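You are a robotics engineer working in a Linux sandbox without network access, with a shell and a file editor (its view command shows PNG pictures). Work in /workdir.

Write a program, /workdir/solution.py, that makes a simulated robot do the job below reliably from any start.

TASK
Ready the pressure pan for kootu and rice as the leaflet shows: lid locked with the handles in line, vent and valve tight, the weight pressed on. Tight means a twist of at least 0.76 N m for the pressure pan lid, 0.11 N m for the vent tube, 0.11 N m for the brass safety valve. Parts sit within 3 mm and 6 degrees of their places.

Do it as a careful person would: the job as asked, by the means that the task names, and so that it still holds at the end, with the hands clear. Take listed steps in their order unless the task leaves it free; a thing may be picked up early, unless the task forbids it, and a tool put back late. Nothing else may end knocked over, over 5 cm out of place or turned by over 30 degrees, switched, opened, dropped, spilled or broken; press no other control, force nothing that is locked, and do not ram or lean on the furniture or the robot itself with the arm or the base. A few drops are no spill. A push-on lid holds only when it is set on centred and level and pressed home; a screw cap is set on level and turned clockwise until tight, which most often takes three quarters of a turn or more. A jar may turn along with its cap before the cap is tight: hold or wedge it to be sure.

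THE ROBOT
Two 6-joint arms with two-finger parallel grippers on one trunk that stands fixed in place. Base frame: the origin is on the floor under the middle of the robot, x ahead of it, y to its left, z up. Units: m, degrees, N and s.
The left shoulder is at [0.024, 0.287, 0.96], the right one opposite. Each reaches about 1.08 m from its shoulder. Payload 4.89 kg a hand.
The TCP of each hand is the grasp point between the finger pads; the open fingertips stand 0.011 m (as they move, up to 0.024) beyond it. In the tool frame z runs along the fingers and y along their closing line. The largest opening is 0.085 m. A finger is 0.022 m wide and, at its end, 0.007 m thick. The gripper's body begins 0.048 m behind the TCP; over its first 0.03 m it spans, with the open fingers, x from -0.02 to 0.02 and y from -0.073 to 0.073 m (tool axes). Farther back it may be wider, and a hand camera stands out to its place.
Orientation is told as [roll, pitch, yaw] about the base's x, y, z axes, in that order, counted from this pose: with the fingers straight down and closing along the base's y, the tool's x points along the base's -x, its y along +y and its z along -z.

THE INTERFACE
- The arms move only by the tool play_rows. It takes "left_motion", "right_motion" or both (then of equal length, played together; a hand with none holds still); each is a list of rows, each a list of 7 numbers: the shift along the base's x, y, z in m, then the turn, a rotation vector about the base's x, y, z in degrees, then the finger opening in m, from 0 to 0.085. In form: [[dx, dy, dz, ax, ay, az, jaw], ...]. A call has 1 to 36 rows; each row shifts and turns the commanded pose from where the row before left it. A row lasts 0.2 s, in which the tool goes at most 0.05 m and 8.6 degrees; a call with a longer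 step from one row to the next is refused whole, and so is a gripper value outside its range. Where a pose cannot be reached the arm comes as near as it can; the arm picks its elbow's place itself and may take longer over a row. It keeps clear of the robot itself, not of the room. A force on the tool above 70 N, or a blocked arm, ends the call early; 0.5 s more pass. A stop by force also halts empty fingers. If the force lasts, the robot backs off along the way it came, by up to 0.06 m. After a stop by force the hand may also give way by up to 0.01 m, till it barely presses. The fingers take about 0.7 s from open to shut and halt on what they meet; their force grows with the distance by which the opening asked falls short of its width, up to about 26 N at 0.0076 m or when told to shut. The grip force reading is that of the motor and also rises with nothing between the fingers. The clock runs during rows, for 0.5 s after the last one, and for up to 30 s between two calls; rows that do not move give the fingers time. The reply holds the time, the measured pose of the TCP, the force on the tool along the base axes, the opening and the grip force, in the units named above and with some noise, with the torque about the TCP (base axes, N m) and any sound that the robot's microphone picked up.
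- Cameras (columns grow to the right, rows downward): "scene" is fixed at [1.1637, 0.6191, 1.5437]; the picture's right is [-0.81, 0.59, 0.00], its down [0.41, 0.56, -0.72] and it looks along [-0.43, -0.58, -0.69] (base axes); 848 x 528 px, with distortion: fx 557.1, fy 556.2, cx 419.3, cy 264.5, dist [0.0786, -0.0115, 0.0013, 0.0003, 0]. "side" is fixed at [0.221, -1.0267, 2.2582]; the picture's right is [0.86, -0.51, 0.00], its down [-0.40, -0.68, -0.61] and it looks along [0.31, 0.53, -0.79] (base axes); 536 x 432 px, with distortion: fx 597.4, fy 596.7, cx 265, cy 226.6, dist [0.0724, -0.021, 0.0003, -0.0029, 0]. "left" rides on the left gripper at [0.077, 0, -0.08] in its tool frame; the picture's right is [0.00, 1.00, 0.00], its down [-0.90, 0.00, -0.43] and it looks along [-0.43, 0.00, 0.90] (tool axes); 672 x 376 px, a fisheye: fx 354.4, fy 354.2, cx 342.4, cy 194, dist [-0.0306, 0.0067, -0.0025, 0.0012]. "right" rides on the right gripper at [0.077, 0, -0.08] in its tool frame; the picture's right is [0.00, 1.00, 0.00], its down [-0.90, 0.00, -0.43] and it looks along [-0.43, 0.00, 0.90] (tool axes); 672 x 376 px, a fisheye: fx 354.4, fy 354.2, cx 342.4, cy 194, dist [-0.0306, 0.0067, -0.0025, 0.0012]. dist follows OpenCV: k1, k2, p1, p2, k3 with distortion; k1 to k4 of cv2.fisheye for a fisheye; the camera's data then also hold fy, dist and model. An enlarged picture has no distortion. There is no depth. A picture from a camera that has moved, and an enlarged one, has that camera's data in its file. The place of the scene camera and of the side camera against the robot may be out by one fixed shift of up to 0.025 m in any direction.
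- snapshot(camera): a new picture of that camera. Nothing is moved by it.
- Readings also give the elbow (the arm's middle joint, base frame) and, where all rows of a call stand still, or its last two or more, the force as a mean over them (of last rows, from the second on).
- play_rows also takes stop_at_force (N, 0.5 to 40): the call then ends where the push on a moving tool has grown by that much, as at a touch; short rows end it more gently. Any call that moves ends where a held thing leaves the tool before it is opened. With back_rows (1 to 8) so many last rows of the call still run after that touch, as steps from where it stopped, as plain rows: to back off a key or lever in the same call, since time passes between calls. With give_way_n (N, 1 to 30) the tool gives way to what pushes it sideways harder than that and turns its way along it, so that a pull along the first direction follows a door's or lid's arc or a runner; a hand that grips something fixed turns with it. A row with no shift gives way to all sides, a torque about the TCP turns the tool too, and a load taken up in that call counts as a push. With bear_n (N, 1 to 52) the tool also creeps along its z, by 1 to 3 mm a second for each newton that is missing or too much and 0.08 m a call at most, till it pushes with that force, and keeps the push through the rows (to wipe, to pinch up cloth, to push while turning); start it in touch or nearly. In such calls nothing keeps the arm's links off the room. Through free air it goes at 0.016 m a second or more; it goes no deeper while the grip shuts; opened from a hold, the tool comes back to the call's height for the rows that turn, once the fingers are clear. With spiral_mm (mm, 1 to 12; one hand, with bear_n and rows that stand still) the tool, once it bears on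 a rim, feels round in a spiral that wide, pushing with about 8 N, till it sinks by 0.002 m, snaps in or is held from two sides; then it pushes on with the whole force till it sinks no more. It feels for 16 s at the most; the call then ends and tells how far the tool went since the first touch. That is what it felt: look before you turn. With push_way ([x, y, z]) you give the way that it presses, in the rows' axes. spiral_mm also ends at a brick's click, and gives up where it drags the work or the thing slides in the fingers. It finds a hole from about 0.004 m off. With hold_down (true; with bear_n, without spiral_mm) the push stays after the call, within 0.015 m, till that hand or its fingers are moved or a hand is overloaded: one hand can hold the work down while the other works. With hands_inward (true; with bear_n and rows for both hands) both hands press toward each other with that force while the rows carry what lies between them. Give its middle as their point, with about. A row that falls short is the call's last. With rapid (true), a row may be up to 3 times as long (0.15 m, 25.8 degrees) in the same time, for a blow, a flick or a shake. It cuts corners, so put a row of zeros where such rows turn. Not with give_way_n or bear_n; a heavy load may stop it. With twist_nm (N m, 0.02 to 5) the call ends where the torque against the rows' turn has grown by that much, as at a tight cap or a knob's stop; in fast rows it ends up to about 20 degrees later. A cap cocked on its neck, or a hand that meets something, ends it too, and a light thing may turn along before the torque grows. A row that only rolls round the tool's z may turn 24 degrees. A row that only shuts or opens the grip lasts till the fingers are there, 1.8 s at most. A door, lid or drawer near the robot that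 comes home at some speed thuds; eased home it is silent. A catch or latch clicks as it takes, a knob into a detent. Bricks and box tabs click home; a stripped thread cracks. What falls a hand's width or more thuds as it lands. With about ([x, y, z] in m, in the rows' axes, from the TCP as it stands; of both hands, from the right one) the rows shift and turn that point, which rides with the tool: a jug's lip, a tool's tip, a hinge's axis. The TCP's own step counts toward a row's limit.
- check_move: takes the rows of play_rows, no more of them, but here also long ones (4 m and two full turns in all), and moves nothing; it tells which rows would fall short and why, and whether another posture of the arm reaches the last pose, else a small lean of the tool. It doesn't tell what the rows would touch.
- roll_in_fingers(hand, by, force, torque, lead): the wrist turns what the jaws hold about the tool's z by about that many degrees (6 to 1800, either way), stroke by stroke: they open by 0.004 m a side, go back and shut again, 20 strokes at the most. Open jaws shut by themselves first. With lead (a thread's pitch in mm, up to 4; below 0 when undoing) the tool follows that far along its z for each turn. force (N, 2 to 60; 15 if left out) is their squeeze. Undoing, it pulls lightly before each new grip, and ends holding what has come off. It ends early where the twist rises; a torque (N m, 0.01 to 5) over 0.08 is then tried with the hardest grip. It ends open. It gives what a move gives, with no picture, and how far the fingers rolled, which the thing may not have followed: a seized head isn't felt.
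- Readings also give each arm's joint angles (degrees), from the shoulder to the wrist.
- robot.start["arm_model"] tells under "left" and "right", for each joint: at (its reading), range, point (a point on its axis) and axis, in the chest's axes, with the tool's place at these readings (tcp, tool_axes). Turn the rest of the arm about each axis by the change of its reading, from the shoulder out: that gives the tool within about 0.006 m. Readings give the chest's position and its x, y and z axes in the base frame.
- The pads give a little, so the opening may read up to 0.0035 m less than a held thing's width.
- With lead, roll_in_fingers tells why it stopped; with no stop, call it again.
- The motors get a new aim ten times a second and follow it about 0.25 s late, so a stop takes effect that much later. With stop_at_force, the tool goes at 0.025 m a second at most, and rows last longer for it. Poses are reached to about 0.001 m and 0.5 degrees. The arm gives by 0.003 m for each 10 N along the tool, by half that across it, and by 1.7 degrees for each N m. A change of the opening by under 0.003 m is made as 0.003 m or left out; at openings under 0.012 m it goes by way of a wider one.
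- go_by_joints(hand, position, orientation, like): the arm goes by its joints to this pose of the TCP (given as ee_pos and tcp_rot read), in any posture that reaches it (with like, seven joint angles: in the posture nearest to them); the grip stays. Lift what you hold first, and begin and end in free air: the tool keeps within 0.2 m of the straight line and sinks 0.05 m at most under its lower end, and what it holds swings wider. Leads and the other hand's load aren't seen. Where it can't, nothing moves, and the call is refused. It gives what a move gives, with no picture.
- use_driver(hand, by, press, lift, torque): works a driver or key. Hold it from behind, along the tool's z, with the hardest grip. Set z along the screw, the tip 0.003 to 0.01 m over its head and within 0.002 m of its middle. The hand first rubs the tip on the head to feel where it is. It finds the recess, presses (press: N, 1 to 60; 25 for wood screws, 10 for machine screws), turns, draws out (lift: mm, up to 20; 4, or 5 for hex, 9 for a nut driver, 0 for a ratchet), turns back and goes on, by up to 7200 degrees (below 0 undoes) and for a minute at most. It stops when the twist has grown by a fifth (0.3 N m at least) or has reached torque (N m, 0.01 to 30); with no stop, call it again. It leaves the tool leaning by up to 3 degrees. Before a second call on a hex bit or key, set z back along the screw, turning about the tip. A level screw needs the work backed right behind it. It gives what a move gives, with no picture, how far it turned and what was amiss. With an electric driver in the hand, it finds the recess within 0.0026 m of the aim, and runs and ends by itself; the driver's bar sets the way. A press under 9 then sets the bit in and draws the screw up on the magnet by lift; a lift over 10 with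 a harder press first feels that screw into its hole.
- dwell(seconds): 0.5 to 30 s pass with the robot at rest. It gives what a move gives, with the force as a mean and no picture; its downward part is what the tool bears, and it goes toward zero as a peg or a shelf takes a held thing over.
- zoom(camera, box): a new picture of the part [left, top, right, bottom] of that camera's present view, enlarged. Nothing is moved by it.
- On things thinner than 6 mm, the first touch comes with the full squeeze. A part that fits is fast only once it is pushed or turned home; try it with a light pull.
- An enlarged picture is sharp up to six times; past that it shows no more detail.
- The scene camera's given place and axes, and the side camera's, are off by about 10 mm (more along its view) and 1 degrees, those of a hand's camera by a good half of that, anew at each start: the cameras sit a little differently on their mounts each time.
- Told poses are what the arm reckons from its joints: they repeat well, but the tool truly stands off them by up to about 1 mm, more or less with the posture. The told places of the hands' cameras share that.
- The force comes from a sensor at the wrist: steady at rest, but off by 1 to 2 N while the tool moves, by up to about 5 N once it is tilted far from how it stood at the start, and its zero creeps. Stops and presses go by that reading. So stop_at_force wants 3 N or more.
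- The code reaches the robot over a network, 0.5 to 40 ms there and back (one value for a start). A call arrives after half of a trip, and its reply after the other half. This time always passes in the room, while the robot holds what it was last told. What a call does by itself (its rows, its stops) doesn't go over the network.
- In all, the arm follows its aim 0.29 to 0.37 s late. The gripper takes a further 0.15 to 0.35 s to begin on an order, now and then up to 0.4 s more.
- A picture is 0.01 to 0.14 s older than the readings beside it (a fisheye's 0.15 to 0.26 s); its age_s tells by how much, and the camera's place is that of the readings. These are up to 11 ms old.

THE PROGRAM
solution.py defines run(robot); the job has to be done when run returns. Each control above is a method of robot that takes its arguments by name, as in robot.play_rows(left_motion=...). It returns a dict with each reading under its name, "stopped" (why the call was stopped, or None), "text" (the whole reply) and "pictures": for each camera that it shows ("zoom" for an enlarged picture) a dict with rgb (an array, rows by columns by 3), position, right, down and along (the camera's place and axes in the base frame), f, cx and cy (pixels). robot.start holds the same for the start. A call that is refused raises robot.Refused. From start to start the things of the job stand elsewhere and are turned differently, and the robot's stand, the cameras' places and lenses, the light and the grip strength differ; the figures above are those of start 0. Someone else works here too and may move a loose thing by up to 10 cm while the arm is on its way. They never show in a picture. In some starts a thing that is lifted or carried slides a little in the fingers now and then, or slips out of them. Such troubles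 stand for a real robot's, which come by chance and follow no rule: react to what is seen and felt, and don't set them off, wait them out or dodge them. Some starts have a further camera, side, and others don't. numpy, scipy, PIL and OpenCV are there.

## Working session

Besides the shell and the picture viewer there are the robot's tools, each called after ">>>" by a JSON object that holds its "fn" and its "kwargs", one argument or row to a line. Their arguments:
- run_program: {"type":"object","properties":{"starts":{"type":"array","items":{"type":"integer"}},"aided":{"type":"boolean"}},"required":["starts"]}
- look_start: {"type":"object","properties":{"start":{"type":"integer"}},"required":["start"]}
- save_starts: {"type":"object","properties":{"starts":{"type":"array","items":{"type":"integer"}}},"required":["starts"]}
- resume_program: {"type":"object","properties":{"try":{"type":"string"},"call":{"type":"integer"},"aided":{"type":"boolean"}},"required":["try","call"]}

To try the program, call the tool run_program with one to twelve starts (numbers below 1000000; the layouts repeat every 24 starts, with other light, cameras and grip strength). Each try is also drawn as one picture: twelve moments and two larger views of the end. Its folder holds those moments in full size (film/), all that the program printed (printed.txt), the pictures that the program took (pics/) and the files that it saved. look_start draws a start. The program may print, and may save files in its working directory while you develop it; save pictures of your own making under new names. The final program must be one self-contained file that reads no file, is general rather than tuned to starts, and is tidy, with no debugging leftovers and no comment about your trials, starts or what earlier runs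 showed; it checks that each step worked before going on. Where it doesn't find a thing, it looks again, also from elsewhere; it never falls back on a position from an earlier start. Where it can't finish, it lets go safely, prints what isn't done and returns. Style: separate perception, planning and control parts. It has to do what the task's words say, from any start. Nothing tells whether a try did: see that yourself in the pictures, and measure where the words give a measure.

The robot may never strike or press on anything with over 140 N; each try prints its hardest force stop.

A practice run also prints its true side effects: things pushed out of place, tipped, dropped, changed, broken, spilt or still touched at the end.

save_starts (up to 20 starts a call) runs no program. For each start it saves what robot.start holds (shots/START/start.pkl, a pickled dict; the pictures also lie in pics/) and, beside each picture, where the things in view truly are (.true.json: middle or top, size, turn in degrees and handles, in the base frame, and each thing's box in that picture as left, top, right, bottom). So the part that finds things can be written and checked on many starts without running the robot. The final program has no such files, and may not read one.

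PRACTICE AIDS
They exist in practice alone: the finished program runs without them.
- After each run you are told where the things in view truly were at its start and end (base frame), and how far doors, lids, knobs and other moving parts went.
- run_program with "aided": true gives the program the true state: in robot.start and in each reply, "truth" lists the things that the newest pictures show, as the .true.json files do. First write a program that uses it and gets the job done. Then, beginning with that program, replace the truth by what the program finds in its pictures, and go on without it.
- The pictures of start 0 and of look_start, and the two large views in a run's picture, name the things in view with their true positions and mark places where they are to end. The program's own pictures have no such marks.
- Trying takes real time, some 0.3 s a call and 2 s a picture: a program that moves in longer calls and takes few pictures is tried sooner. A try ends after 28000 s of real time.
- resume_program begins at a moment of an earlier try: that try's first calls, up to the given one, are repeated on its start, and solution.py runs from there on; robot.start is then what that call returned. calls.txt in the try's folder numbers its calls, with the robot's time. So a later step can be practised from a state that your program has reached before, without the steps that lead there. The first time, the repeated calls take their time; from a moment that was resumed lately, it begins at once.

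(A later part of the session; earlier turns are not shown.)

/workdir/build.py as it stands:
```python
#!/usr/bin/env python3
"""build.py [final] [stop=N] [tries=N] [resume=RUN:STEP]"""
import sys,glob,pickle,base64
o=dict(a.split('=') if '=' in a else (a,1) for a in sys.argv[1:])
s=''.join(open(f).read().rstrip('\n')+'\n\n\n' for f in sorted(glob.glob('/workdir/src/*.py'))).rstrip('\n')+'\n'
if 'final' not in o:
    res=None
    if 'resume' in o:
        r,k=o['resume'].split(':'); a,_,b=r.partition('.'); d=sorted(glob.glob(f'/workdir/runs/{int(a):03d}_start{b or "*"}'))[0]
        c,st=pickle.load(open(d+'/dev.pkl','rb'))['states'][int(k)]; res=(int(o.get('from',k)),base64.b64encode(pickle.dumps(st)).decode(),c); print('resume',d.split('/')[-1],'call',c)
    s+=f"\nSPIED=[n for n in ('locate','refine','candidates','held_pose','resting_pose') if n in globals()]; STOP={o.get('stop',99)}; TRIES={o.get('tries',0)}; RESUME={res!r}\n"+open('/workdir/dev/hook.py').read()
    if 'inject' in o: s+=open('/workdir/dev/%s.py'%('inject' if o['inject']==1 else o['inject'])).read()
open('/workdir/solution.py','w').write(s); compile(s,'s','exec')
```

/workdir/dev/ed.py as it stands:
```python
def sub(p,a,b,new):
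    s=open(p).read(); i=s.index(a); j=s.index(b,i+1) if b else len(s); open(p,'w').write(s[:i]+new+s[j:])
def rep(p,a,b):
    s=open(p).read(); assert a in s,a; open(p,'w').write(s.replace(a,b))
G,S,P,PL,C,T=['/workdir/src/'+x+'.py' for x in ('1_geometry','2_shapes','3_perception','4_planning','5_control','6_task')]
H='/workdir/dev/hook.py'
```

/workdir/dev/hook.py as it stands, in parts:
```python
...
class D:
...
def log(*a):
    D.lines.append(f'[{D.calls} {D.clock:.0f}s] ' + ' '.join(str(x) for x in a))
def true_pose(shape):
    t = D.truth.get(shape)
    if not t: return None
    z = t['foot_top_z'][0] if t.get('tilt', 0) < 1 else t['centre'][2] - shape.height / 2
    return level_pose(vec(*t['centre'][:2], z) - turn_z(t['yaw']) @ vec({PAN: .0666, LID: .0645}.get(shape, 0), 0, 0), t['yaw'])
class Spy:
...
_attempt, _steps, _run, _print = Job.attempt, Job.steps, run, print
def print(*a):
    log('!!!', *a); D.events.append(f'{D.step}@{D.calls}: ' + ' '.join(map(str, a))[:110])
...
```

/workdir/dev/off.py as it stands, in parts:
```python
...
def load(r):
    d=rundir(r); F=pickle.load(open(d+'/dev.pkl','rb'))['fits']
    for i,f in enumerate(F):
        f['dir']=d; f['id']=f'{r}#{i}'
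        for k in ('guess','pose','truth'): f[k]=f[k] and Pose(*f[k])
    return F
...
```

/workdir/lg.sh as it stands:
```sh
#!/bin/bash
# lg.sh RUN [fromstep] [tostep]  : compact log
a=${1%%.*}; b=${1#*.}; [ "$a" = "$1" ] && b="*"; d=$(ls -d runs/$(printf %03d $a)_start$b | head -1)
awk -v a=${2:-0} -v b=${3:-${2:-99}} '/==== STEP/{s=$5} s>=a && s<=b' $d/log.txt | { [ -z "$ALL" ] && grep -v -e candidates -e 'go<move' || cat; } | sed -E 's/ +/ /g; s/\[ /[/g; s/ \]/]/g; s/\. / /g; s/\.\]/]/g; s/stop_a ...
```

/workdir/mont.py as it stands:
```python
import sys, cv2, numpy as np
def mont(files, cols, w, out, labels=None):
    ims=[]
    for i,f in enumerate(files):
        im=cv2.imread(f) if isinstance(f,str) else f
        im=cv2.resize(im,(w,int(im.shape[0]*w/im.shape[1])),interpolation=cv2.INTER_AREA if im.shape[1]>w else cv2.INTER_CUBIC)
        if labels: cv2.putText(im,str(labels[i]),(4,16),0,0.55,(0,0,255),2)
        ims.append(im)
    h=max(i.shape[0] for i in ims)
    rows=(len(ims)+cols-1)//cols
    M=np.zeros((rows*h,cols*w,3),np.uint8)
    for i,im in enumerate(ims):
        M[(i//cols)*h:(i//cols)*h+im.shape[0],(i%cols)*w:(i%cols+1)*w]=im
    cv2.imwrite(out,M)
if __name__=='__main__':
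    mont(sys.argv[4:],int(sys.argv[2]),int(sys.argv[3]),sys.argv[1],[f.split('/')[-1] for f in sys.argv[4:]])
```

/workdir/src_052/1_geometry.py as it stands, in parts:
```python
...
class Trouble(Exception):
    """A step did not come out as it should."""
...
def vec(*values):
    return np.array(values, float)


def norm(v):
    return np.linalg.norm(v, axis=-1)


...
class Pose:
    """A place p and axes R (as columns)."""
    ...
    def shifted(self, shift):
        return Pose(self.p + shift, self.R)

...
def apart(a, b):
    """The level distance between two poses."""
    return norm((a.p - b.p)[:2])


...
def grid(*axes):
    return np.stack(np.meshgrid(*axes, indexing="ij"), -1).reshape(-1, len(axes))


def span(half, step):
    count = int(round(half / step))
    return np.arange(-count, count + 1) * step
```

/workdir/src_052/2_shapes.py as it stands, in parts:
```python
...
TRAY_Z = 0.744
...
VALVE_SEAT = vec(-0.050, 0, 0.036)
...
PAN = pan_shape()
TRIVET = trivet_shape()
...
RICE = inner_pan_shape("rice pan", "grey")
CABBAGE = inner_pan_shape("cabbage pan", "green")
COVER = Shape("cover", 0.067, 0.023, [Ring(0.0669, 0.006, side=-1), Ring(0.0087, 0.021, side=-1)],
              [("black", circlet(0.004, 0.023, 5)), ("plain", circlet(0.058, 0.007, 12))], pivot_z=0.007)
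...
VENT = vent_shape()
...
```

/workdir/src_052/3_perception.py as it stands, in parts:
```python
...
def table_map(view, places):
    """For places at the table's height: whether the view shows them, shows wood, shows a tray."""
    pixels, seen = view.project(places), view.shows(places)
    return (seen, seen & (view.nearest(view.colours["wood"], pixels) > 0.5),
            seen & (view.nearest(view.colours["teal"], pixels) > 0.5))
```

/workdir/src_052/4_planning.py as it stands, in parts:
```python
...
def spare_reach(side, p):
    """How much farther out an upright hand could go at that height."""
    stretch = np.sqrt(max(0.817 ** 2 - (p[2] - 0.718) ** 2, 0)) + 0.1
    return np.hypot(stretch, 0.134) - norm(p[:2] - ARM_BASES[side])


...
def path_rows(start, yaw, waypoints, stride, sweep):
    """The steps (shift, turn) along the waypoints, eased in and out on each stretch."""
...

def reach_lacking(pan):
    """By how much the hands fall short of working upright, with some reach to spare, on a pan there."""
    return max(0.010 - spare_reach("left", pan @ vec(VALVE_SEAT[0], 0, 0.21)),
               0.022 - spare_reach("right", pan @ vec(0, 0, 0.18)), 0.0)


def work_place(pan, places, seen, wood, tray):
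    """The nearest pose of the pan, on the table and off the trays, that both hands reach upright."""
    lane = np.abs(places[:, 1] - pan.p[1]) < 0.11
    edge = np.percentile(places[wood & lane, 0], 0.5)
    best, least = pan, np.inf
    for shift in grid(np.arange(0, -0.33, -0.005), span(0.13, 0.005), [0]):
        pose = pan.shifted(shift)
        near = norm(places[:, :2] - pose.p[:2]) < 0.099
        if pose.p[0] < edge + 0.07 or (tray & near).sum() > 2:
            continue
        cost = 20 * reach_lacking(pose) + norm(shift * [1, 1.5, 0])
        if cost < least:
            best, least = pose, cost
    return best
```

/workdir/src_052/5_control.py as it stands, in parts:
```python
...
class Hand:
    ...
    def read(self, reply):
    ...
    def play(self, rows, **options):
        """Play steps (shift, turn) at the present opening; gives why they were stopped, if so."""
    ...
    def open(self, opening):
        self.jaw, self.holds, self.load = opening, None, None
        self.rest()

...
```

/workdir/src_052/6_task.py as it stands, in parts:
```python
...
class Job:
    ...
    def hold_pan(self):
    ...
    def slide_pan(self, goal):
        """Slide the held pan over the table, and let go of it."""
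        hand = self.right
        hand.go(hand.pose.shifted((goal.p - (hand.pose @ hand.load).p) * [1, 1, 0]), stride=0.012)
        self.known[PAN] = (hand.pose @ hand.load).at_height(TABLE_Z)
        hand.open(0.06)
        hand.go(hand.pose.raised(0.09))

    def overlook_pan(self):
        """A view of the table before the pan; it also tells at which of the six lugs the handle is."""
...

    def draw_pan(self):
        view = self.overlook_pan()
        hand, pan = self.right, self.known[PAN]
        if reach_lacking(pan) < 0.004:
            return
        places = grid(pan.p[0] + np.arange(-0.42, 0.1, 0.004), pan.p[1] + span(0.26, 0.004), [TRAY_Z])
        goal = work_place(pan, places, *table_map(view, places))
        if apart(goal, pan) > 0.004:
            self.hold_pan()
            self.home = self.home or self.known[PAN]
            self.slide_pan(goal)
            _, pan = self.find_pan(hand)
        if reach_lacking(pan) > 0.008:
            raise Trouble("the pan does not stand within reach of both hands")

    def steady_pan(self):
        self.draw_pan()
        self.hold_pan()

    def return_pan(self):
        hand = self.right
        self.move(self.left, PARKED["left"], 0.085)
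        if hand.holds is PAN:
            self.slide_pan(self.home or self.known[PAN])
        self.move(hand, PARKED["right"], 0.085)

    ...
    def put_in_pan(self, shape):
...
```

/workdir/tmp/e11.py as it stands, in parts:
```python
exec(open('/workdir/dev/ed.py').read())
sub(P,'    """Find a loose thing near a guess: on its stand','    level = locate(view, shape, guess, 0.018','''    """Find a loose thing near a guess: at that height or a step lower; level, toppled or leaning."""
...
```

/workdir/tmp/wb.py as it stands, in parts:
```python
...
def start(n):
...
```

```bash
cd /workdir && ./lg.sh 50.508 10 14 | cut -c1-210 | grep -v -e "grasp" -e resting_pose -e "go<rise" | awk '!/refine|locate/ || /STUD/ || /VENT 0/ && 0' | head -70
```

```text
[215 445s] ==== STEP 10 the red washer on its stud
[217 448s] #107 locate VENT_STUD 059_zoom [714.6 -88.7 881.7] y-178.4 t0.0 e0.90 c1.00 dg [-0.1 -0.4 -1.1] 0.2s
[219 450s] #108 refine VENT_STUD 060_zoom [714.4 -88.6 882.2] y-178.4 t0.0 e0.85 c1.00 dg [-0.2 0.1 -0.6] 0.1s
[219 450s] #109 refine VENT_STUD 060_zoom [714.5 -88.7 882.8] y-178.4 t0.0 e0.64 c1.00 dg [-0.1 0 -3] 0.0s
[219 450s] #110 refine VENT_STUD 060_zoom [714.6 -88.7 886.4] y-178.4 t0.0 e0.37 c1.00 dg [-0 0 -2.4] 0.0s
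[228 468s] #114 held_pose RED_WASHER 063_zoom [714.7 -87.9 911.6] y54.9 t0.5 e0.96 c0.94 dg [-0.4 -0 0] 0.2s
[229 470s] L go<slip_over [714.6 -88.2 914.9] [0.3 0 55.1] w20.6 F [0.4 -0.3 1.2] 
[230 472s] L settle<slip_over [714.7 -88.2 915.1] [0.3 0 55.1] w20.6 F [0 -0.5 1.2] 
[231 474s] L lower_to<slip_over {sf: 3} [714.8 -88.3 907.3] [0.3 0 55.1] w20.6 F [0.2 -0.2 1.9] 
[232 475s] L open<leave [714.9 -88.3 907.2] [0.8 0.1 55.1] w31.8 F [0.2 -0.1 1.7] 
[235 479s] ==== STEP 11 the vent tube tight
[244 498s] #119 held_pose VENT 067_zoom [714.8 -88.9 912.1] y55.0 t0.2 e0.81 c0.04 dg [-0.3 0.2 -0] 0.2s
[245 500s] L go<slip_over [715 -88.8 922.5] [-0.1 -0.5 54.4] w18.9 F [0.2 0.4 1.4] 
[246 502s] L settle<slip_over [714.3 -88.5 922.8] [-0.1 -0.5 54.4] w18.9 F [-0.3 0.4 0.7] 
[247 504s] L settle<slip_over [713.9 -89.5 922.8] [-0.1 -0.5 54.4] w18.9 F [-0.6 0.2 0.8] 
[248 505s] L settle<slip_over [714.2 -88.4 922.9] [-0.1 -0.5 54.4] w18.9 F [-0.2 -0.2 1.9] 
[249 508s] L lower_to<slip_over {sf: 3} [714.3 -88.7 918.1] [-0.1 -0.5 54.4] w18.9 F [-0.8 0.1 1.7] {stopped: touch} 
[250 513s] L slip_over<screw_on {bear_n: 5, spiral_mm: 2} [713.9 -88.8 913.3] [0.2 -0.4 54.5] w18.9 F [-1.1 0.3 5.8] {stopped: stopped in row 5 (left hand): it sank and bears again, or is held from two sides; t
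[251 514s] L open<leave [713.9 -88.8 913.3] [0.2 -0.4 54.5] w28.3 F [0.3 -0.2 1.9] 
[252 516s] L settle<screw_on [713.9 -88.8 913.6] [0.2 -0.4 54.5] w28.3 F [0.4 0.2 1.6] 
[253 518s] L settle<screw_on [714.4 -88 913.8] [0.2 -0.4 54.5] w28.3 F [-0.6 0.2 1.2] 
[254 519s] L settle<screw_on [714.3 -89 913.6] [0.2 -0.4 54.5] w28.3 F [-0.8 -0.2 1.6] 
[255 593s] L screw_on<<lambda> {by: 1800, force: 30, torque: 0.18, lead: 1.25} [712.9 -89.5 910] [0.1 0.6 -79.7] w27.6 F [0.1 0.9 1.3] {stopped: the twist at the wrist rose to the torque asked for, fingers roll
[260 602s] !!! The vent tube is down on its washer and holds 0.18 N m.
[260 602s] ==== STEP 12 the black washer on its stud
[262 604s] #124 locate VALVE_STUD 070_zoom [762.5 -88.5 879.5] y-178.4 t0.0 e0.92 c1.00 dg [-2.2 -1.6 -1.5] 0.1s
[264 607s] #125 refine VALVE_STUD 071_zoom [762.5 -88.5 881.2] y-178.4 t0.1 e0.80 c1.00 dg [0 0 0.2] 0.1s
[264 607s] #126 refine VALVE_STUD 071_zoom [762.5 -88.4 881.2] y-178.4 t0.1 e0.81 c1.00 dg [0 0.1 -2.8] 0.0s
[264 607s] #127 refine VALVE_STUD 071_zoom [762.6 -88.3 885.1] y-178.4 t0.0 e0.33 c1.00 dg [0.1 0.1 -1.9] 0.0s
[273 624s] #131 held_pose BLACK_WASHER 074_zoom [761.3 -89 911.2] y55.2 t0.3 e0.97 c0.49 dg [-0.4 0.1 -0] 0.2s
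[274 626s] L go<slip_over [763.1 -87.9 913.6] [-0.5 0.2 55.2] w25.5 F [-0.6 0.8 1.2] 
[275 628s] L settle<slip_over [763.1 -87.9 913.4] [-0.5 0.2 55.2] w25.5 F [-0.3 -0.3 1.7] 
[276 630s] L settle<slip_over [762.6 -89.2 913.7] [-0.5 0.2 55.2] w25.5 F [0 0.4 1] 
[277 631s] L settle<slip_over [763.1 -88.3 913.3] [-0.5 0.2 55.2] w25.5 F [0 0 2.2] 
[278 634s] L lower_to<slip_over {sf: 3} [762.9 -88.2 906.4] [-0.5 0.2 55.2] w25.5 F [-0.2 0.6 2.1] 
[279 635s] L open<leave [762.9 -88.2 906.4] [-0.5 0.2 55.2] w35.7 F [-0.1 0.6 2] 
[282 639s] ==== STEP 13 the safety valve tight
[291 655s] #136 held_pose VALVE 078_zoom [762 -87.9 911.5] y54.8 t0.2 e0.75 c0.90 dg [-0.3 -0.2 0] 0.1s
[292 656s] L go<slip_over [762.3 -88 922.3] [0 0.1 55] w24.1 F [-0.9 -0.1 1] 
[293 658s] L settle<slip_over [762.9 -89.6 922.6] [0 0.1 55] w24.1 F [-0.7 0.1 1.3] 
[294 660s] L settle<slip_over [762.6 -88.3 922.3] [0 0.1 55] w24.1 F [-0.4 0.1 1] 
[295 662s] L lower_to<slip_over {sf: 3} [762.5 -88.5 917] [0 0.1 55] w24.1 F [0.2 0.9 0.6] {stopped: touch} 
[296 668s] L slip_over<screw_on {bear_n: 5, spiral_mm: 2} [761.5 -88.4 913.3] [0 0.1 55] w24.1 F [0 0.9 5.5] {stopped: stopped in row 5 (left hand): it sank and bears again, or is held from two sides; the comma
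[297 670s] L open<leave [761.5 -88.4 913.3] [0 0.1 55] w34.3 F [0.4 0.8 1.7] 
[298 671s] L settle<screw_on [762.6 -88.6 913.2] [0 0.1 55] w34.3 F [-1.5 0.4 1.6] 
[299 746s] L screw_on<<lambda> {by: 1800, force: 30, torque: 0.18, lead: 1.25} [761.4 -88.9 908.8] [-0.4 0.6 -72.2] w36.4 F [-0.4 0.6 1.2] {stopped: the twist at the wrist rose to the torque asked for, fingers 
[304 755s] !!! The safety valve is down on its washer and holds 0.18 N m.
[304 755s] ==== STEP 14 the weight pressed on
[313 775s] #144 held_pose WEIGHT 083_zoom [713.2 -88.6 943.7] y55.1 t0.1 e0.69 c0.83 dg [-0.2 0.3 0] 0.4s
[314 777s] L go<slip_over [713.5 -89 980.5] [0 -0.2 54.7] w21.3 F [-1.3 0.5 0.7] 
[315 778s] L settle<slip_over [713 -88.7 980.8] [0 -0.2 54.7] w21.3 F [-0.2 1.2 2] 
[316 782s] L lower_to<slip_over {sf: 3} [712 -89 957.6] [0 -0.2 54.7] w21.3 F [-0.8 0.1 1.8] {stopped: touch} 
[317 784s] L open<leave [712.1 -89 957.6] [0 -0.2 54.7] w36.0 F [-0.5 0.5 1.3] 
[319 786s] L open<put_weight [712.9 -89 994.6] [-0.2 0.2 55.2] w0.0 F [0.4 -0.4 1.5] 
[320 791s] L lower_to<touch_down {sf: 3} [713.3 -89 976.4] [-0.2 0.2 55.2] w0.0 F [0.6 0.3 1.9] {stopped: touch} 
[321 793s] L put_weight<attempt {bear_n: 10} [713.5 -89.2 976.2] [-0.4 0.2 55.2] w0.0 F [0.1 0.7 8.7] 
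[322 795s] L put_weight<attempt {bear_n: 20} [713.1 -89.2 975.1] [-0.5 0.1 55.2] w0.0 F [-1.1 1.3 17.7] {heard: snap} 
```

```bash
cd /workdir && cat > solution.py <<'E'
import numpy as np
def run(robot):
    T={}
    for cam in ('scene','right','left'):
        for t in robot.snapshot(camera=cam).get('truth') or []: T[t['name']]=t
    p=T['pressure pan']; a=np.radians(p['yaw']); ax=np.array(p['centre'][:2])-0.0672*np.array([np.cos(a),np.sin(a)])
    print('axis',np.round(ax*1e3,1),p['yaw'],p.get('tilt'),*[f"{n[:5]}{np.round((np.array(T[n]['centre'][:2])-ax)*1e3)}" for n in ('lifting trivet','rice pan','cabbage pan','flat pan cover') if n in T], robot.start['chest position'])
E
cp solution.py dev/truth_now.py
```

```text
(no output)
```

>>> {"fn": "resume_program", "kwargs": {
  "try": "050_start508",
  "call": 145,
  "aided": true
}}

```text
start 508: the program ran to its end; ended at 324 s after 3 calls; force stops 0; side effects: none; picture: runs/054_start508/film.png
truly, at the start (base frame, m): pressure pan middle [0.808, -0.113, 0.796], turned 180.0 degrees; lifting trivet middle [0.726, -0.324, 0.794], turned -91.0 degrees; rice pan middle [0.713, -0.522, 0.766], turned -91.0 degrees; cabbage pan middle [0.898, -0.344, 0.766], turned -91.0 degrees; flat pan cover middle [0.886, -0.524, 0.755], turned -91.0 degrees; red washer middle [0.69, 0.35, 0.754], turned -90.0 degrees; black washer middle [0.69, 0.21, 0.754], turned -90.0 degrees; pressure pan lid middle [0.85, 0.21, 0.769], turned -90.0 degrees; vent tube middle [0.69, 0.28, 0.765], turned -90.0 degrees; brass safety valve middle [0.69, 0.14, 0.752], turned -90.0 degrees; small whistle weight middle [0.689, 0.07, 0.767], turned -90.0 degrees; teal tray middle [0.8, 0.21, 0.748], turned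 -90.0 degrees
truly, at the end (base frame, m): pressure pan middle [0.672, -0.085, 0.796], turned 179.0 degrees; lifting trivet middle [0.738, -0.086, 0.795], turned 178.0 degrees; rice pan middle [0.739, -0.085, 0.774], turned -95.0 degrees; cabbage pan middle [0.739, -0.085, 0.813], turned -93.0 degrees; flat pan cover middle [0.738, -0.086, 0.841], turned -93.0 degrees; red washer middle [0.69, 0.35, 0.754], turned -90.0 degrees; black washer middle [0.69, 0.21, 0.754], turned -90.0 degrees; pressure pan lid middle [0.85, 0.21, 0.769], turned -90.0 degrees; vent tube middle [0.69, 0.28, 0.765], turned -90.0 degrees; brass safety valve middle [0.69, 0.14, 0.752], turned -90.0 degrees; small whistle weight middle [0.689, 0.07, 0.767], turned -90.0 degrees; teal tray middle [0.8, 0.21, 0.748], turned -90.0 degrees
axis [739.2 -86.2] 179.0 0 lifti[-1.  0.] rice [-0.  1.] cabba[-0.  1.] flat [-1.  0.] [-0.0, -0.0, 0.9598]
```

>>> {"fn": "resume_program", "kwargs": {
  "try": "050_start508",
  "call": 163,
  "aided": true
}}

```text
start 508: the program ran to its end; ended at 357 s after 3 calls; force stops 0; side effects: small cooker is still touched; picture: runs/055_start508/film.png
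truly, at the start (base frame, m): pressure pan middle [0.808, -0.113, 0.796], turned 180.0 degrees; lifting trivet middle [0.726, -0.324, 0.794], turned -91.0 degrees; rice pan middle [0.713, -0.522, 0.766], turned -91.0 degrees; cabbage pan middle [0.898, -0.344, 0.766], turned -91.0 degrees; flat pan cover middle [0.886, -0.524, 0.755], turned -91.0 degrees; red washer middle [0.69, 0.35, 0.754], turned -90.0 degrees; black washer middle [0.69, 0.21, 0.754], turned -90.0 degrees; pressure pan lid middle [0.85, 0.21, 0.769], turned -90.0 degrees; vent tube middle [0.69, 0.28, 0.765], turned -90.0 degrees; brass safety valve middle [0.69, 0.14, 0.752], turned -90.0 degrees; small whistle weight middle [0.689, 0.07, 0.767], turned -90.0 degrees; teal tray middle [0.8, 0.21, 0.748], turned -90.0 degrees
truly, at the end (base frame, m): pressure pan middle [0.648, -0.094, 0.796], turned -177.0 degrees; lifting trivet middle [0.718, -0.089, 0.795], turned -177.0 degrees; rice pan middle [0.719, -0.088, 0.774], turned -89.0 degrees; cabbage pan middle [0.718, -0.087, 0.813], turned -87.0 degrees; flat pan cover middle [0.717, -0.088, 0.841], turned -88.0 degrees; red washer middle [0.69, 0.35, 0.754], turned -90.0 degrees; black washer middle [0.69, 0.21, 0.754], turned -90.0 degrees; pressure pan lid middle [0.85, 0.21, 0.769], turned -90.0 degrees; vent tube middle [0.69, 0.28, 0.765], turned -90.0 degrees; brass safety valve middle [0.69, 0.14, 0.752], turned -90.0 degrees; small whistle weight middle [0.689, 0.07, 0.767], turned -90.0 degrees; teal tray middle [0.8, 0.21, 0.748], turned -90.0 degrees; teal tray middle [0.802, -0.423, 0.746], turned -91.0 degrees
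axis [715.1 -90.5] -177.0 0 lifti[3. 1.] rice [4. 2.] cabba[3. 3.] flat [2. 2.] [-0.0, -0.0, 0.9598]
```

```bash
cd /workdir && for d in runs/0{41,43,50}_*; do awk -v n=$(basename $d) '/==== STEP/{s=$5} /open<slide_pan/{o=o" "s} END{printf "%s:%s | ", substr(n,10), o}' $d/log.txt; done; echo; ./lg.sh 50.508 1 | cut -c1-200 | grep -v refine; ./lg.sh 50.505 15 | cut -c1-200; ./lg.sh 50.505 7 | cut -c1-200 | grep -v refine; grep -l truly -r runs/050_start505 | head
```

```text
408: 1 15 | 409: 1 15 | 410: 1 15 | 411: 1 15 | 412: 1 7 15 | 413: 1 15 | 414: 1 15 | 415: 1 15 | 416: 1 15 | 417: 1 15 | 418: 1 15 | 419: 1 15 | 420: 1 7 15 | 421: 1 15 | 422: 1 15 | 423: 1 15 | 424: 1 15 | 425: 1 15 | 426: 1 15 | 427: 1 15 | 428: 1 15 | 429: 1 15 | 430: 1 13 | 431: 1 15 | 504: 1 4 11 | 505: 1 7 15 | 506: 1 | 507: 1 15 | 508: 1 7 15 | 509: 1 15 | 510: 1 15 | 511: 1 15 | 512: 1 8 | 513: 1 15 | 514: 1 15 | 515: 1 15 | 
[17 41s] ==== STEP 1 the pan drawn within reach
[19 46s] #17 resting_pose PAN 009_zoom [874.9 -113.6 740.6] y179.3 t0.0 e0.79 c0.86 dg [-0.1 3.1 0.6] 0.5s
[23 54s] #19 resting_pose PAN 011_zoom [874.7 -113.5 740.7] y179.3 t0.0 e0.78 c0.86 dg [-0.4 0.1 0.7] 0.4s
[26 61s] R lower_to<hold_pan {sf: 6} [646.3 -110.1 835.6] [-0.2 -70 -0.4] w59.8 F [0.1 -0.9 2.7] 
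[27 63s] R shut<hold_pan [646.3 -110.4 835.7] [-0.2 -70 -0.5] w31.5 F [-0.1 -1.2 2.8] 
[28 66s] R go<slide_pan [506.6 -80.7 835] [-0.2 -70 -0.8] w31.5 F [1 -1.9 1.7] 
[29 68s] R open<slide_pan [506.5 -80.7 835] [-0.2 -70 -0.8] w60.5 F [-0.3 -1.2 1.5] 
[30 70s] R go<slide_pan [505.9 -80.2 925.2] [-0.2 -70 -0.8] w60.5 F [-0.3 -1.4 1.9] 
[32 73s] #21 resting_pose PAN 013_zoom [738.4 -86 740.7] y178.0 t0.1 e0.84 c0.86 dg [3.1 -1 0.7] 0.4s
[327 828s] ==== STEP 15 the pan back in its place
[329 837s] R go<slide_pan [698.4 -48.4 834.5] [0 -69.9 0.3] w31.7 F [-6 2.2 1.3] 
[330 839s] R open<slide_pan [698.4 -48.4 834.5] [0 -69.9 0.3] w60.5 F [-0.5 1.6 1] 
[331 840s] R go<slide_pan [700.2 -49 925] [0 -69.9 0.3] w60.5 F [0.2 1.8 0.8] 
[332 845s] !!! The pressure pan is ready.
[151 339s] ==== STEP 7 the pan held by its handle
[153 343s] #98 resting_pose PAN 051_zoom [775.3 -32.3 740] y178.4 t0.0 e0.80 c0.86 dg [0.1 -0.1 0] 0.3s
[157 352s] #100 resting_pose PAN 053_zoom [775.3 -32.4 740] y178.4 t0.0 e0.80 c0.86 dg [-0 -0.1 0] 0.4s
[160 359s] R lower_to<hold_pan {sf: 6} [546.8 -26.4 835.6] [0.2 -70 -1.5] w60.2 F [0.4 1.6 1.6] 
[161 361s] R shut<hold_pan [546.7 -26.6 835.6] [0.1 -70 -1.4] w31.7 F [0.1 1.7 1.4] 
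[162 363s] R go<slide_pan [528.7 -35.6 835.2] [0 -70 -0.7] w32.0 F [4.8 2.6 1.2] 
[163 364s] R go<slide_pan [525.7 -36.2 835] [0.2 -70 -1.2] w32.0 F [5.4 2.9 1.9] 
[164 366s] R open<slide_pan [525.7 -36.2 835] [0.1 -70 -1.1] w60.8 F [0.7 0.9 1.5] 
[165 367s] R go<slide_pan [524.6 -37.2 925.4] [0.1 -70 -2.1] w60.8 F [0.8 1.6 1.2] 
[167 371s] #102 resting_pose PAN 055_zoom [755.9 -34.5 740] y180.0 t0.0 e0.80 c0.86 dg [1.5 6.4 -0] 0.4s
[169 373s] #104 resting_pose PAN 056_zoom [755.9 -34.6 739.9] y179.9 t0.0 e0.82 c0.86 dg [-0 -0.1 -0.1] 0.4s
[172 380s] R lower_to<hold_pan {sf: 6} [527.6 -34.2 834.6] [0.2 -69.9 -0.4] w60.5 F [0.7 1.4 0.8] 
[173 382s] R shut<hold_pan [527.6 -34.4 834.6] [0.1 -69.9 -0.4] w31.7 F [0.7 1.7 1.3] 
```

```bash
cd /workdir && cat > dev/slides.py <<'E'
def run(robot):
    r = Spy(robot); h = Hand(r, 'right'); h.jaw = 0.0; out = []
    r.snapshot(camera='scene')
    def show(tag):
        p = true_pose(PAN)
        out.append(f"{tag}: pan{p.p[:2]*1e3}y{p.yaw:.0f} " + ' '.join('%+.0f%+.0f' % tuple((true_pose(s).p - p.p)[:2] * 1e3) for s in (TRIVET, RICE, CABBAGE, COVER)) + f" w{h.width*1e3:.1f} F{h.force} z{h.pose.p[2]*1e3:.1f}")
    show('start')
    for tag, d, stride in PLAN:
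        h.play(path_rows(h.pose, h.wound, [h.pose.shifted(vec(*d) / 1e3)], stride, 8) + [np.zeros(6)] * 2); show(f'{tag}{d}@{stride}')
    open('log.txt', 'w').write('\n'.join(D.lines) + '\n'); _print('\n'.join(out))
PLAN = [('', (-25, 0, 0), .012), ('', (25, 0, 0), .012), ('', (-25, 0, 0), .003), ('', (25, 0, 0), .003), ('', (0, 20, 0), .003), ('', (0, -20, 0), .003),
        ('', (0, 20, 0), .012), ('', (0, -20, 0), .012), ('', (-25, -25, 0), .012), ('', (25, 25, 0), .012), ('', (100, 0, 0), .012), ('', (-100, 0, 0), .012)]
E
./build.py inject=slides
```

```text
(no output)
```

>>> {"fn": "resume_program", "kwargs": {
  "try": "050_start508",
  "call": 147,
  "aided": true
}}

```text
start 508: the program ran to its end; ended at 357 s after 14 calls; force stops 0; side effects: small cooker is still touched; picture: runs/056_start508/film.png
truly, at the start (base frame, m): pressure pan middle [0.808, -0.113, 0.796], turned 180.0 degrees; lifting trivet middle [0.726, -0.324, 0.794], turned -91.0 degrees; rice pan middle [0.713, -0.522, 0.766], turned -91.0 degrees; cabbage pan middle [0.898, -0.344, 0.766], turned -91.0 degrees; flat pan cover middle [0.886, -0.524, 0.755], turned -91.0 degrees; red washer middle [0.69, 0.35, 0.754], turned -90.0 degrees; black washer middle [0.69, 0.21, 0.754], turned -90.0 degrees; pressure pan lid middle [0.85, 0.21, 0.769], turned -90.0 degrees; vent tube middle [0.69, 0.28, 0.765], turned -90.0 degrees; brass safety valve middle [0.69, 0.14, 0.752], turned -90.0 degrees; small whistle weight middle [0.689, 0.07, 0.767], turned -90.0 degrees; teal tray middle [0.8, 0.21, 0.748], turned -90.0 degrees
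truly, at the end (base frame, m): pressure pan middle [0.684, -0.084, 0.796], turned 178.0 degrees; lifting trivet middle [0.755, -0.086, 0.795], turned 178.0 degrees; rice pan middle [0.758, -0.086, 0.774], turned -93.0 degrees; cabbage pan middle [0.758, -0.085, 0.813], turned -91.0 degrees; flat pan cover middle [0.757, -0.086, 0.841], turned -92.0 degrees; red washer middle [0.69, 0.35, 0.754], turned -90.0 degrees; black washer middle [0.69, 0.21, 0.754], turned -90.0 degrees; pressure pan lid middle [0.85, 0.21, 0.769], turned -90.0 degrees; vent tube middle [0.69, 0.28, 0.765], turned -90.0 degrees; brass safety valve middle [0.69, 0.14, 0.752], turned -90.0 degrees; small whistle weight middle [0.689, 0.07, 0.767], turned -90.0 degrees; teal tray middle [0.8, 0.21, 0.748], turned -90.0 degrees
start: pan[738.6 -86.3]y178 -1+0 +0+1 +0+1 -1+0 w31.5 F[-0.2 -1.9  3.2] z835.3
(-25, 0, 0)@0.012: pan[715.6 -86.3]y178 +2+0 +3+0 +3+1 +2+0 w31.5 F[ 5.1 -1.1  1.7] z835.0
(25, 0, 0)@0.012: pan[737.6 -85.3]y178 +1-1 +2+0 +2+1 +1+0 w31.5 F[-6.  -1.3  1.3] z834.7
(-25, 0, 0)@0.003: pan[715.6 -86.3]y178 +3+0 +5+0 +4+1 +3+0 w31.5 F[ 4.8 -1.5  2.4] z834.7
(25, 0, 0)@0.003: pan[737.6 -86.3]y178 +3-1 +5+0 +4+1 +3+0 w31.5 F[-6.2 -1.   2. ] z834.7
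(0, 20, 0)@0.003: pan[738.3 -80.8]y175 +4-1 +6-1 +6-0 +4-1 w31.8 F[-2.4 -5.6  1.9] z834.7
(0, -20, 0)@0.003: pan[738.6 -84.3]y178 +4+0 +6+0 +5+1 +4+0 w31.5 F[-2.4  1.6  1.7] z834.6
(0, 20, 0)@0.012: pan[738.3 -79.8]y175 +5-0 +6-0 +6+1 +5-0 w31.8 F[-1.9 -5.4  2.1] z834.6
(0, -20, 0)@0.012: pan[738.6 -82.2]y179 +4-1 +6+0 +5+0 +4-1 w31.5 F[-3.1  1.6  2.1] z834.9
(-25, -25, 0)@0.012: pan[716.4 -87.4]y-176 +5+0 +8+1 +8+2 +7+1 w32.9 F[3.9 1.6 1.8] z834.4
(25, 25, 0)@0.012: pan[738.6 -84.3]y178 +4+0 +7+1 +7+2 +6+1 w31.5 F[-5.9 -1.1  1.5] z834.3
(100, 0, 0)@0.012: pan[838.6 -86.3]y178 +4+0 +7+1 +7+2 +6+1 w31.5 F[-4.8 -1.5  0.9] z834.6
(-100, 0, 0)@0.012: pan[750.6 -86.3]y178 +4+0 +7+0 +7+1 +6+0 w31.5 F[ 4.1 -1.2  1.9] z834.2
```

```bash
cd /workdir && ls runs/*/log.txt | cut -d/ -f2 | cut -d_ -f1 | uniq -c | tr '\n' ' '; echo; grep -l "STEP 15" runs/*/log.txt | xargs grep -l "=> " | cut -d/ -f2 | tr '\n' ' '
```

```text
      1 011       1 013       3 015       6 016      10 017       4 018       1 019       6 020       4 021       1 022      12 024      12 025      12 026       1 027       1 028       1 029       1 031      12 032      12 035       8 036       1 037       1 038      10 039       6 040      12 041       1 042      12 043       1 046       1 047       1 048       1 049      12 050       1 052       1 053       1 056 
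015_start4 016_start0 016_start12 016_start23 016_start3 017_start10 017_start11 017_start13 017_start14 017_start15 017_start6 017_start7 017_start8 017_start9 020_start1 020_start23 020_start25 020_start6 024_start48 024_start50 024_start51 024_start52 024_start53 024_start60 024_start65 024_start66 024_start67 024_start68 024_start70 025_start103 025_start104 025_start105 025_start106 025_start107 025_start109 025_start110 025_start111 025_start112 025_start69 025_start70 026_start102 026_start120 026_start121 026_start122 026_start123 026_start124 026_start125 026_start132 026_start137 026_start138 026_start139 026_start143 032_start276 032_start277 032_start278 032_start279 032_start280 032_start281 032_start282 032_start283 032_start284 032_start286 032_start287 035_start112 035_start284 035_start285 035_start300 035_start301 035_start302 035_start303 035_start304 035_start305 035_start306 035_start307 047_start426 053_start508 
```

View /workdir/start0/pics/000_scene.png

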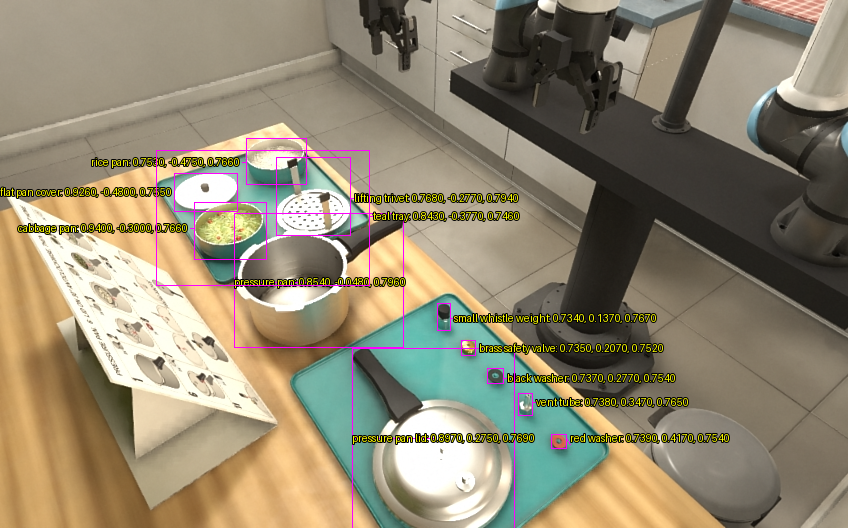

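```bash
cd /workdir && cat > tmp/drift2.py <<'E'
import glob,re,sys,numpy as np
K=('TRIVET','RICE','CABBAGE','COVER'); R=[]
for d in sorted(sum((glob.glob(f'runs/{a}*/log.txt') for a in sys.argv[1:]),[])):
    P={}; S={}; n=0
    for l in open(d):
        for m in re.finditer(r'(PAN|TRIVET|RICE|CABBAGE|COVER|VENT)\[([^]]*)\]',l): P[m[1]]=np.array(m[2].split(),float)
        m=re.search(r'STEP (\d+)',l); n+='open<slide_pan' in l
        if m and all(k in P for k in K+('PAN',)): S[int(m[1])]=np.array([(P[k]-P['PAN'])[:2] for k in K]); p15=P['PAN']
    if 15 not in S or 6 not in S: continue
    E=np.array([(P[k]-P['PAN'])[:2] for k in K])
    R.append((d[5:8]+'.'+d.split('start')[1][:-8],n,(S[10]-S[6]).mean(0),(S[15]-S[10]).mean(0),(E-S[15]).mean(0),np.hypot(*S[6].T).max(),np.hypot(*E.T).max(),(P['PAN']-p15)[:2]))
A=np.array([np.r_[r[2],r[3],r[4]] for r in R]); np.set_printoptions(precision=2,suppress=True)
print(len(R),'mean',A.mean(0),'sd',A.std(0))
for r in R:
    if r[6]>2.4 or np.hypot(*r[4])>1.2 or r[1]>2: print(r[0],r[1],*[np.round(x,1) for x in r[2:]])
E
python3 tmp/drift2.py 024 025 026 032 035
```

```text
56 mean [ 0.04 -0.14  0.03  0.15  0.08 -0.04] sd [0.53 0.81 0.51 0.64 0.43 0.87]
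024.48 2 [-0.2 -0.5] [ 0.5 -0.2] [0.  0.8] 2.8 2.8 [144. -23.]
024.50 2 [-1.  0.] [1. 0.] [ 0.  -1.1] 2.7 2.4 [176.  -31.9]
024.52 2 [1. 0.] [-0.8  0. ] [ 0.8 -1. ] 1.3 1.7 [139.  -25.8]
024.65 2 [-0.5  0.1] [0.8 0.2] [-0.2 -1.3] 0.5 1.4 [54.   4.1]
024.67 2 [ 0.  -1.5] [0. 0.] [0. 1.] 2.5 2.5 [ 69. -12.]
024.70 2 [-0.2 -0.5] [-0.5  1.6] [ 0.8 -0.1] 1.8 2.6 [149.  -25.9]
025.107 3 [-0.2  0. ] [-0.2 -0.8] [0.2 0.8] 1.9 1.4 [163. -12.]
025.110 2 [0.9 0.6] [0. 0.] [-0.2 -1. ] 2.5 2.5 [75. 18.]
025.112 3 [ 0.  -0.5] [-0.5  0.8] [ 0.  -0.5] 2.4 2.4 [137.  -4.]
025.69 2 [ 0.  -1.5] [0. 0.] [0.2 0.5] 2.2 3.0 [129. -22.]
025.70 2 [ 0.  -1.2] [0.  1.1] [1.  0.2] 2.2 2.7 [148.  -25.9]
026.120 2 [0.2 0.2] [0.  0.5] [ 0.1 -1.4] 1.7 0.7 [142.9 -19.8]
026.121 2 [ 0.2 -0.3] [-0.2  0.5] [0.8 0.5] 2.2 2.6 [158. -17.]
026.123 2 [-1.   0.1] [0.5 0.8] [ 0.5 -1.6] 1.4 1.6 [124.  -18.9]
026.125 2 [0.  0.1] [-1.  0.] [0.2 1.8] 2.2 3.4 [28. -6.]
026.132 2 [-0.2  1.1] [1. 0.] [-1.  -1.8] 1.9 2.8 [74. 27.]
026.137 2 [ 0.  -0.5] [0.8 2.1] [-0.8 -1.6] 3.4 2.7 [52.   4.1]
026.138 2 [ 1. -0.] [-0.9  1.7] [ 0.4 -1.2] 1.6 2.4 [44.1 -5.8]
026.139 2 [0.  0.5] [0.1 0.7] [-0.1 -1.2] 1.9 2.9 [ 68.1 -10.8]
032.277 2 [ 0. -1.] [0.  0.2] [0.2 0.8] 2.6 2.6 [127. -21.]
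032.280 2 [0. 0.] [ 0.  -0.5] [0. 1.] 1.7 2.4 [118. -12.]
032.281 2 [ 0.2 -1. ] [-0.2  0. ] [0.  0.5] 2.3 3.3 [53.  2.]
032.282 2 [ 0.2 -0.2] [0. 0.] [0. 1.] 2.5 2.9 [42. -6.]
032.284 2 [ 1.8 -2.8] [0.  0.8] [ 0.  -0.2] 1.6 3.8 [63. -3.]
035.112 3 [ 0.2 -1.2] [0. 0.] [0.2 1.2] 0.6 1.4 [131.  -7.]
035.285 2 [1.2 1.2] [ 0. -1.] [0.  0.8] 2.2 4.0 [124. -22.]
035.301 2 [ 0.2 -0.5] [0.8 1.4] [-1.  -0.9] 2.2 2.2 [126.  -18.9]
035.302 2 [0.6 0.8] [ 0.2 -0.2] [0.4 0.2] 1.6 2.8 [71.9 14.8]
035.303 2 [-0.2  0.2] [ 0.8 -0.2] [0.2 1. ] 2.4 2.7 [ 65. -12.]
035.304 2 [-1.  -0.3] [0.5 0.5] [-0.2 -0.7] 1.7 2.4 [117.  -12.8]
035.305 2 [-0.2  1.8] [ 0.5 -0.8] [-0.8 -1.1] 2.4 2.8 [56.   3.1]
035.306 2 [ 0.  -0.5] [-1.  -0.5] [1. 2.] 2.5 2.7 [42. -8.]
```

```bash
cd /workdir && cat > tmp/e12.py <<'E'
exec(open('/workdir/dev/ed.py').read())
sub(T,'    def draw_pan(self):','    def return_pan(','''    def draw_pan(self):
        """Slide the pan to where both hands reach it; once filled, only at need: its contents creep."""
        for allowed in (0.010, 0.010) if self.placed else (0.004, 0.004, 0.008):
            view = self.overlook_pan()
            pan = self.known[PAN]
            if reach_lacking(pan) < allowed:
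                return
            places = grid(pan.p[0] + np.arange(-0.42, 0.1, 0.004), pan.p[1] + span(0.26, 0.004), [TRAY_Z])
            goal = work_place(pan, places, *table_map(view, places))
            if apart(goal, pan) > 0.004:
                self.hold_pan()
                self.home = self.home or self.known[PAN]
                self.slide_pan(goal)
        raise Trouble("the pan does not stand within reach of both hands")

    def steady_pan(self):
        before = self.known[PAN]
        self.draw_pan()
        if apart(before, self.known[PAN]) > 0.005:
            self.put_in_pan(COVER)
        self.hold_pan()

''')
sub(PL,'def reach_lacking(','def work_place(','''def reach_lacking(pan):
    """By how much the hands fall short of working upright, with some reach to spare, on a pan there."""
    return max(0.010 - spare_reach("left", pan @ vec(VALVE_SEAT[0], 0, 0.21)),
               0.022 - spare_reach("right", pan @ vec(0, 0, 0.18)))


''')
rep(PL,'cost = 20 * reach_lacking(pose) + norm(shift * [1, 1.5, 0])','cost = 20 * max(reach_lacking(pose), -0.003) + norm(shift * [1, 1.5, 0])')
E
python3 tmp/e12.py; cat > tmp/lack.py <<'E'
import sys; sys.path.insert(0,'/workdir/dev')
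from off import *
out=[]
for d in sorted(glob.glob('runs/04[13]_*')+glob.glob('runs/050_*')):
    st=pickle.load(open(d+'/dev.pkl','rb'))['states']
    def pan(k):
        for a,b in st[k][1][0]['known'][1]:
            if a[1]=='PAN': return Pose(b[1],b[2])
    out.append('%s:%.0f,%.0f L%.1f'%(d[-3:],*(pan(2).p[:2]*1e3),reach_lacking(pan(2))*1e3))
print(' | '.join(out))
E
python3 tmp/lack.py
```

```text
408:776,-25 L2.4 | 409:771,-31 L1.4 | 410:742,-71 L-1.1 | 411:800,23 L1.4 | 412:739,-87 L5.3 | 413:789,1 L2.0 | 414:809,41 L0.3 | 415:770,-31 L1.0 | 416:797,8 L4.1 | 417:780,86 L0.4 | 418:736,-86 L1.8 | 419:765,-35 L-0.8 | 420:791,80 L5.6 | 421:804,29 L1.6 | 422:786,81 L1.9 | 423:770,-32 L1.2 | 424:797,17 L0.6 | 425:807,42 L-1.1 | 426:787,-2 L2.2 | 427:799,21 L2.3 | 428:806,43 L-1.9 | 429:802,22 L3.2 | 430:775,-24 L1.0 | 431:804,49 L0.4 | 504:783,-23 L6.5 | 505:775,-32 L5.9 | 506:741,-71 L-1.6 | 507:800,25 L0.2 | 508:739,-86 L4.6 | 509:784,-3 L-0.4 | 510:809,40 L0.6 | 511:773,-32 L3.6 | 512:797,8 L4.1 | 513:784,82 L1.0 | 514:735,-87 L1.7 | 515:768,-36 L1.4
```

```bash
cd /workdir && ./build.py && python3 -m pyflakes solution.py 2>/dev/null | head; rm -rf src_052; cp -r src src_057
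```

```text
(no output)
```

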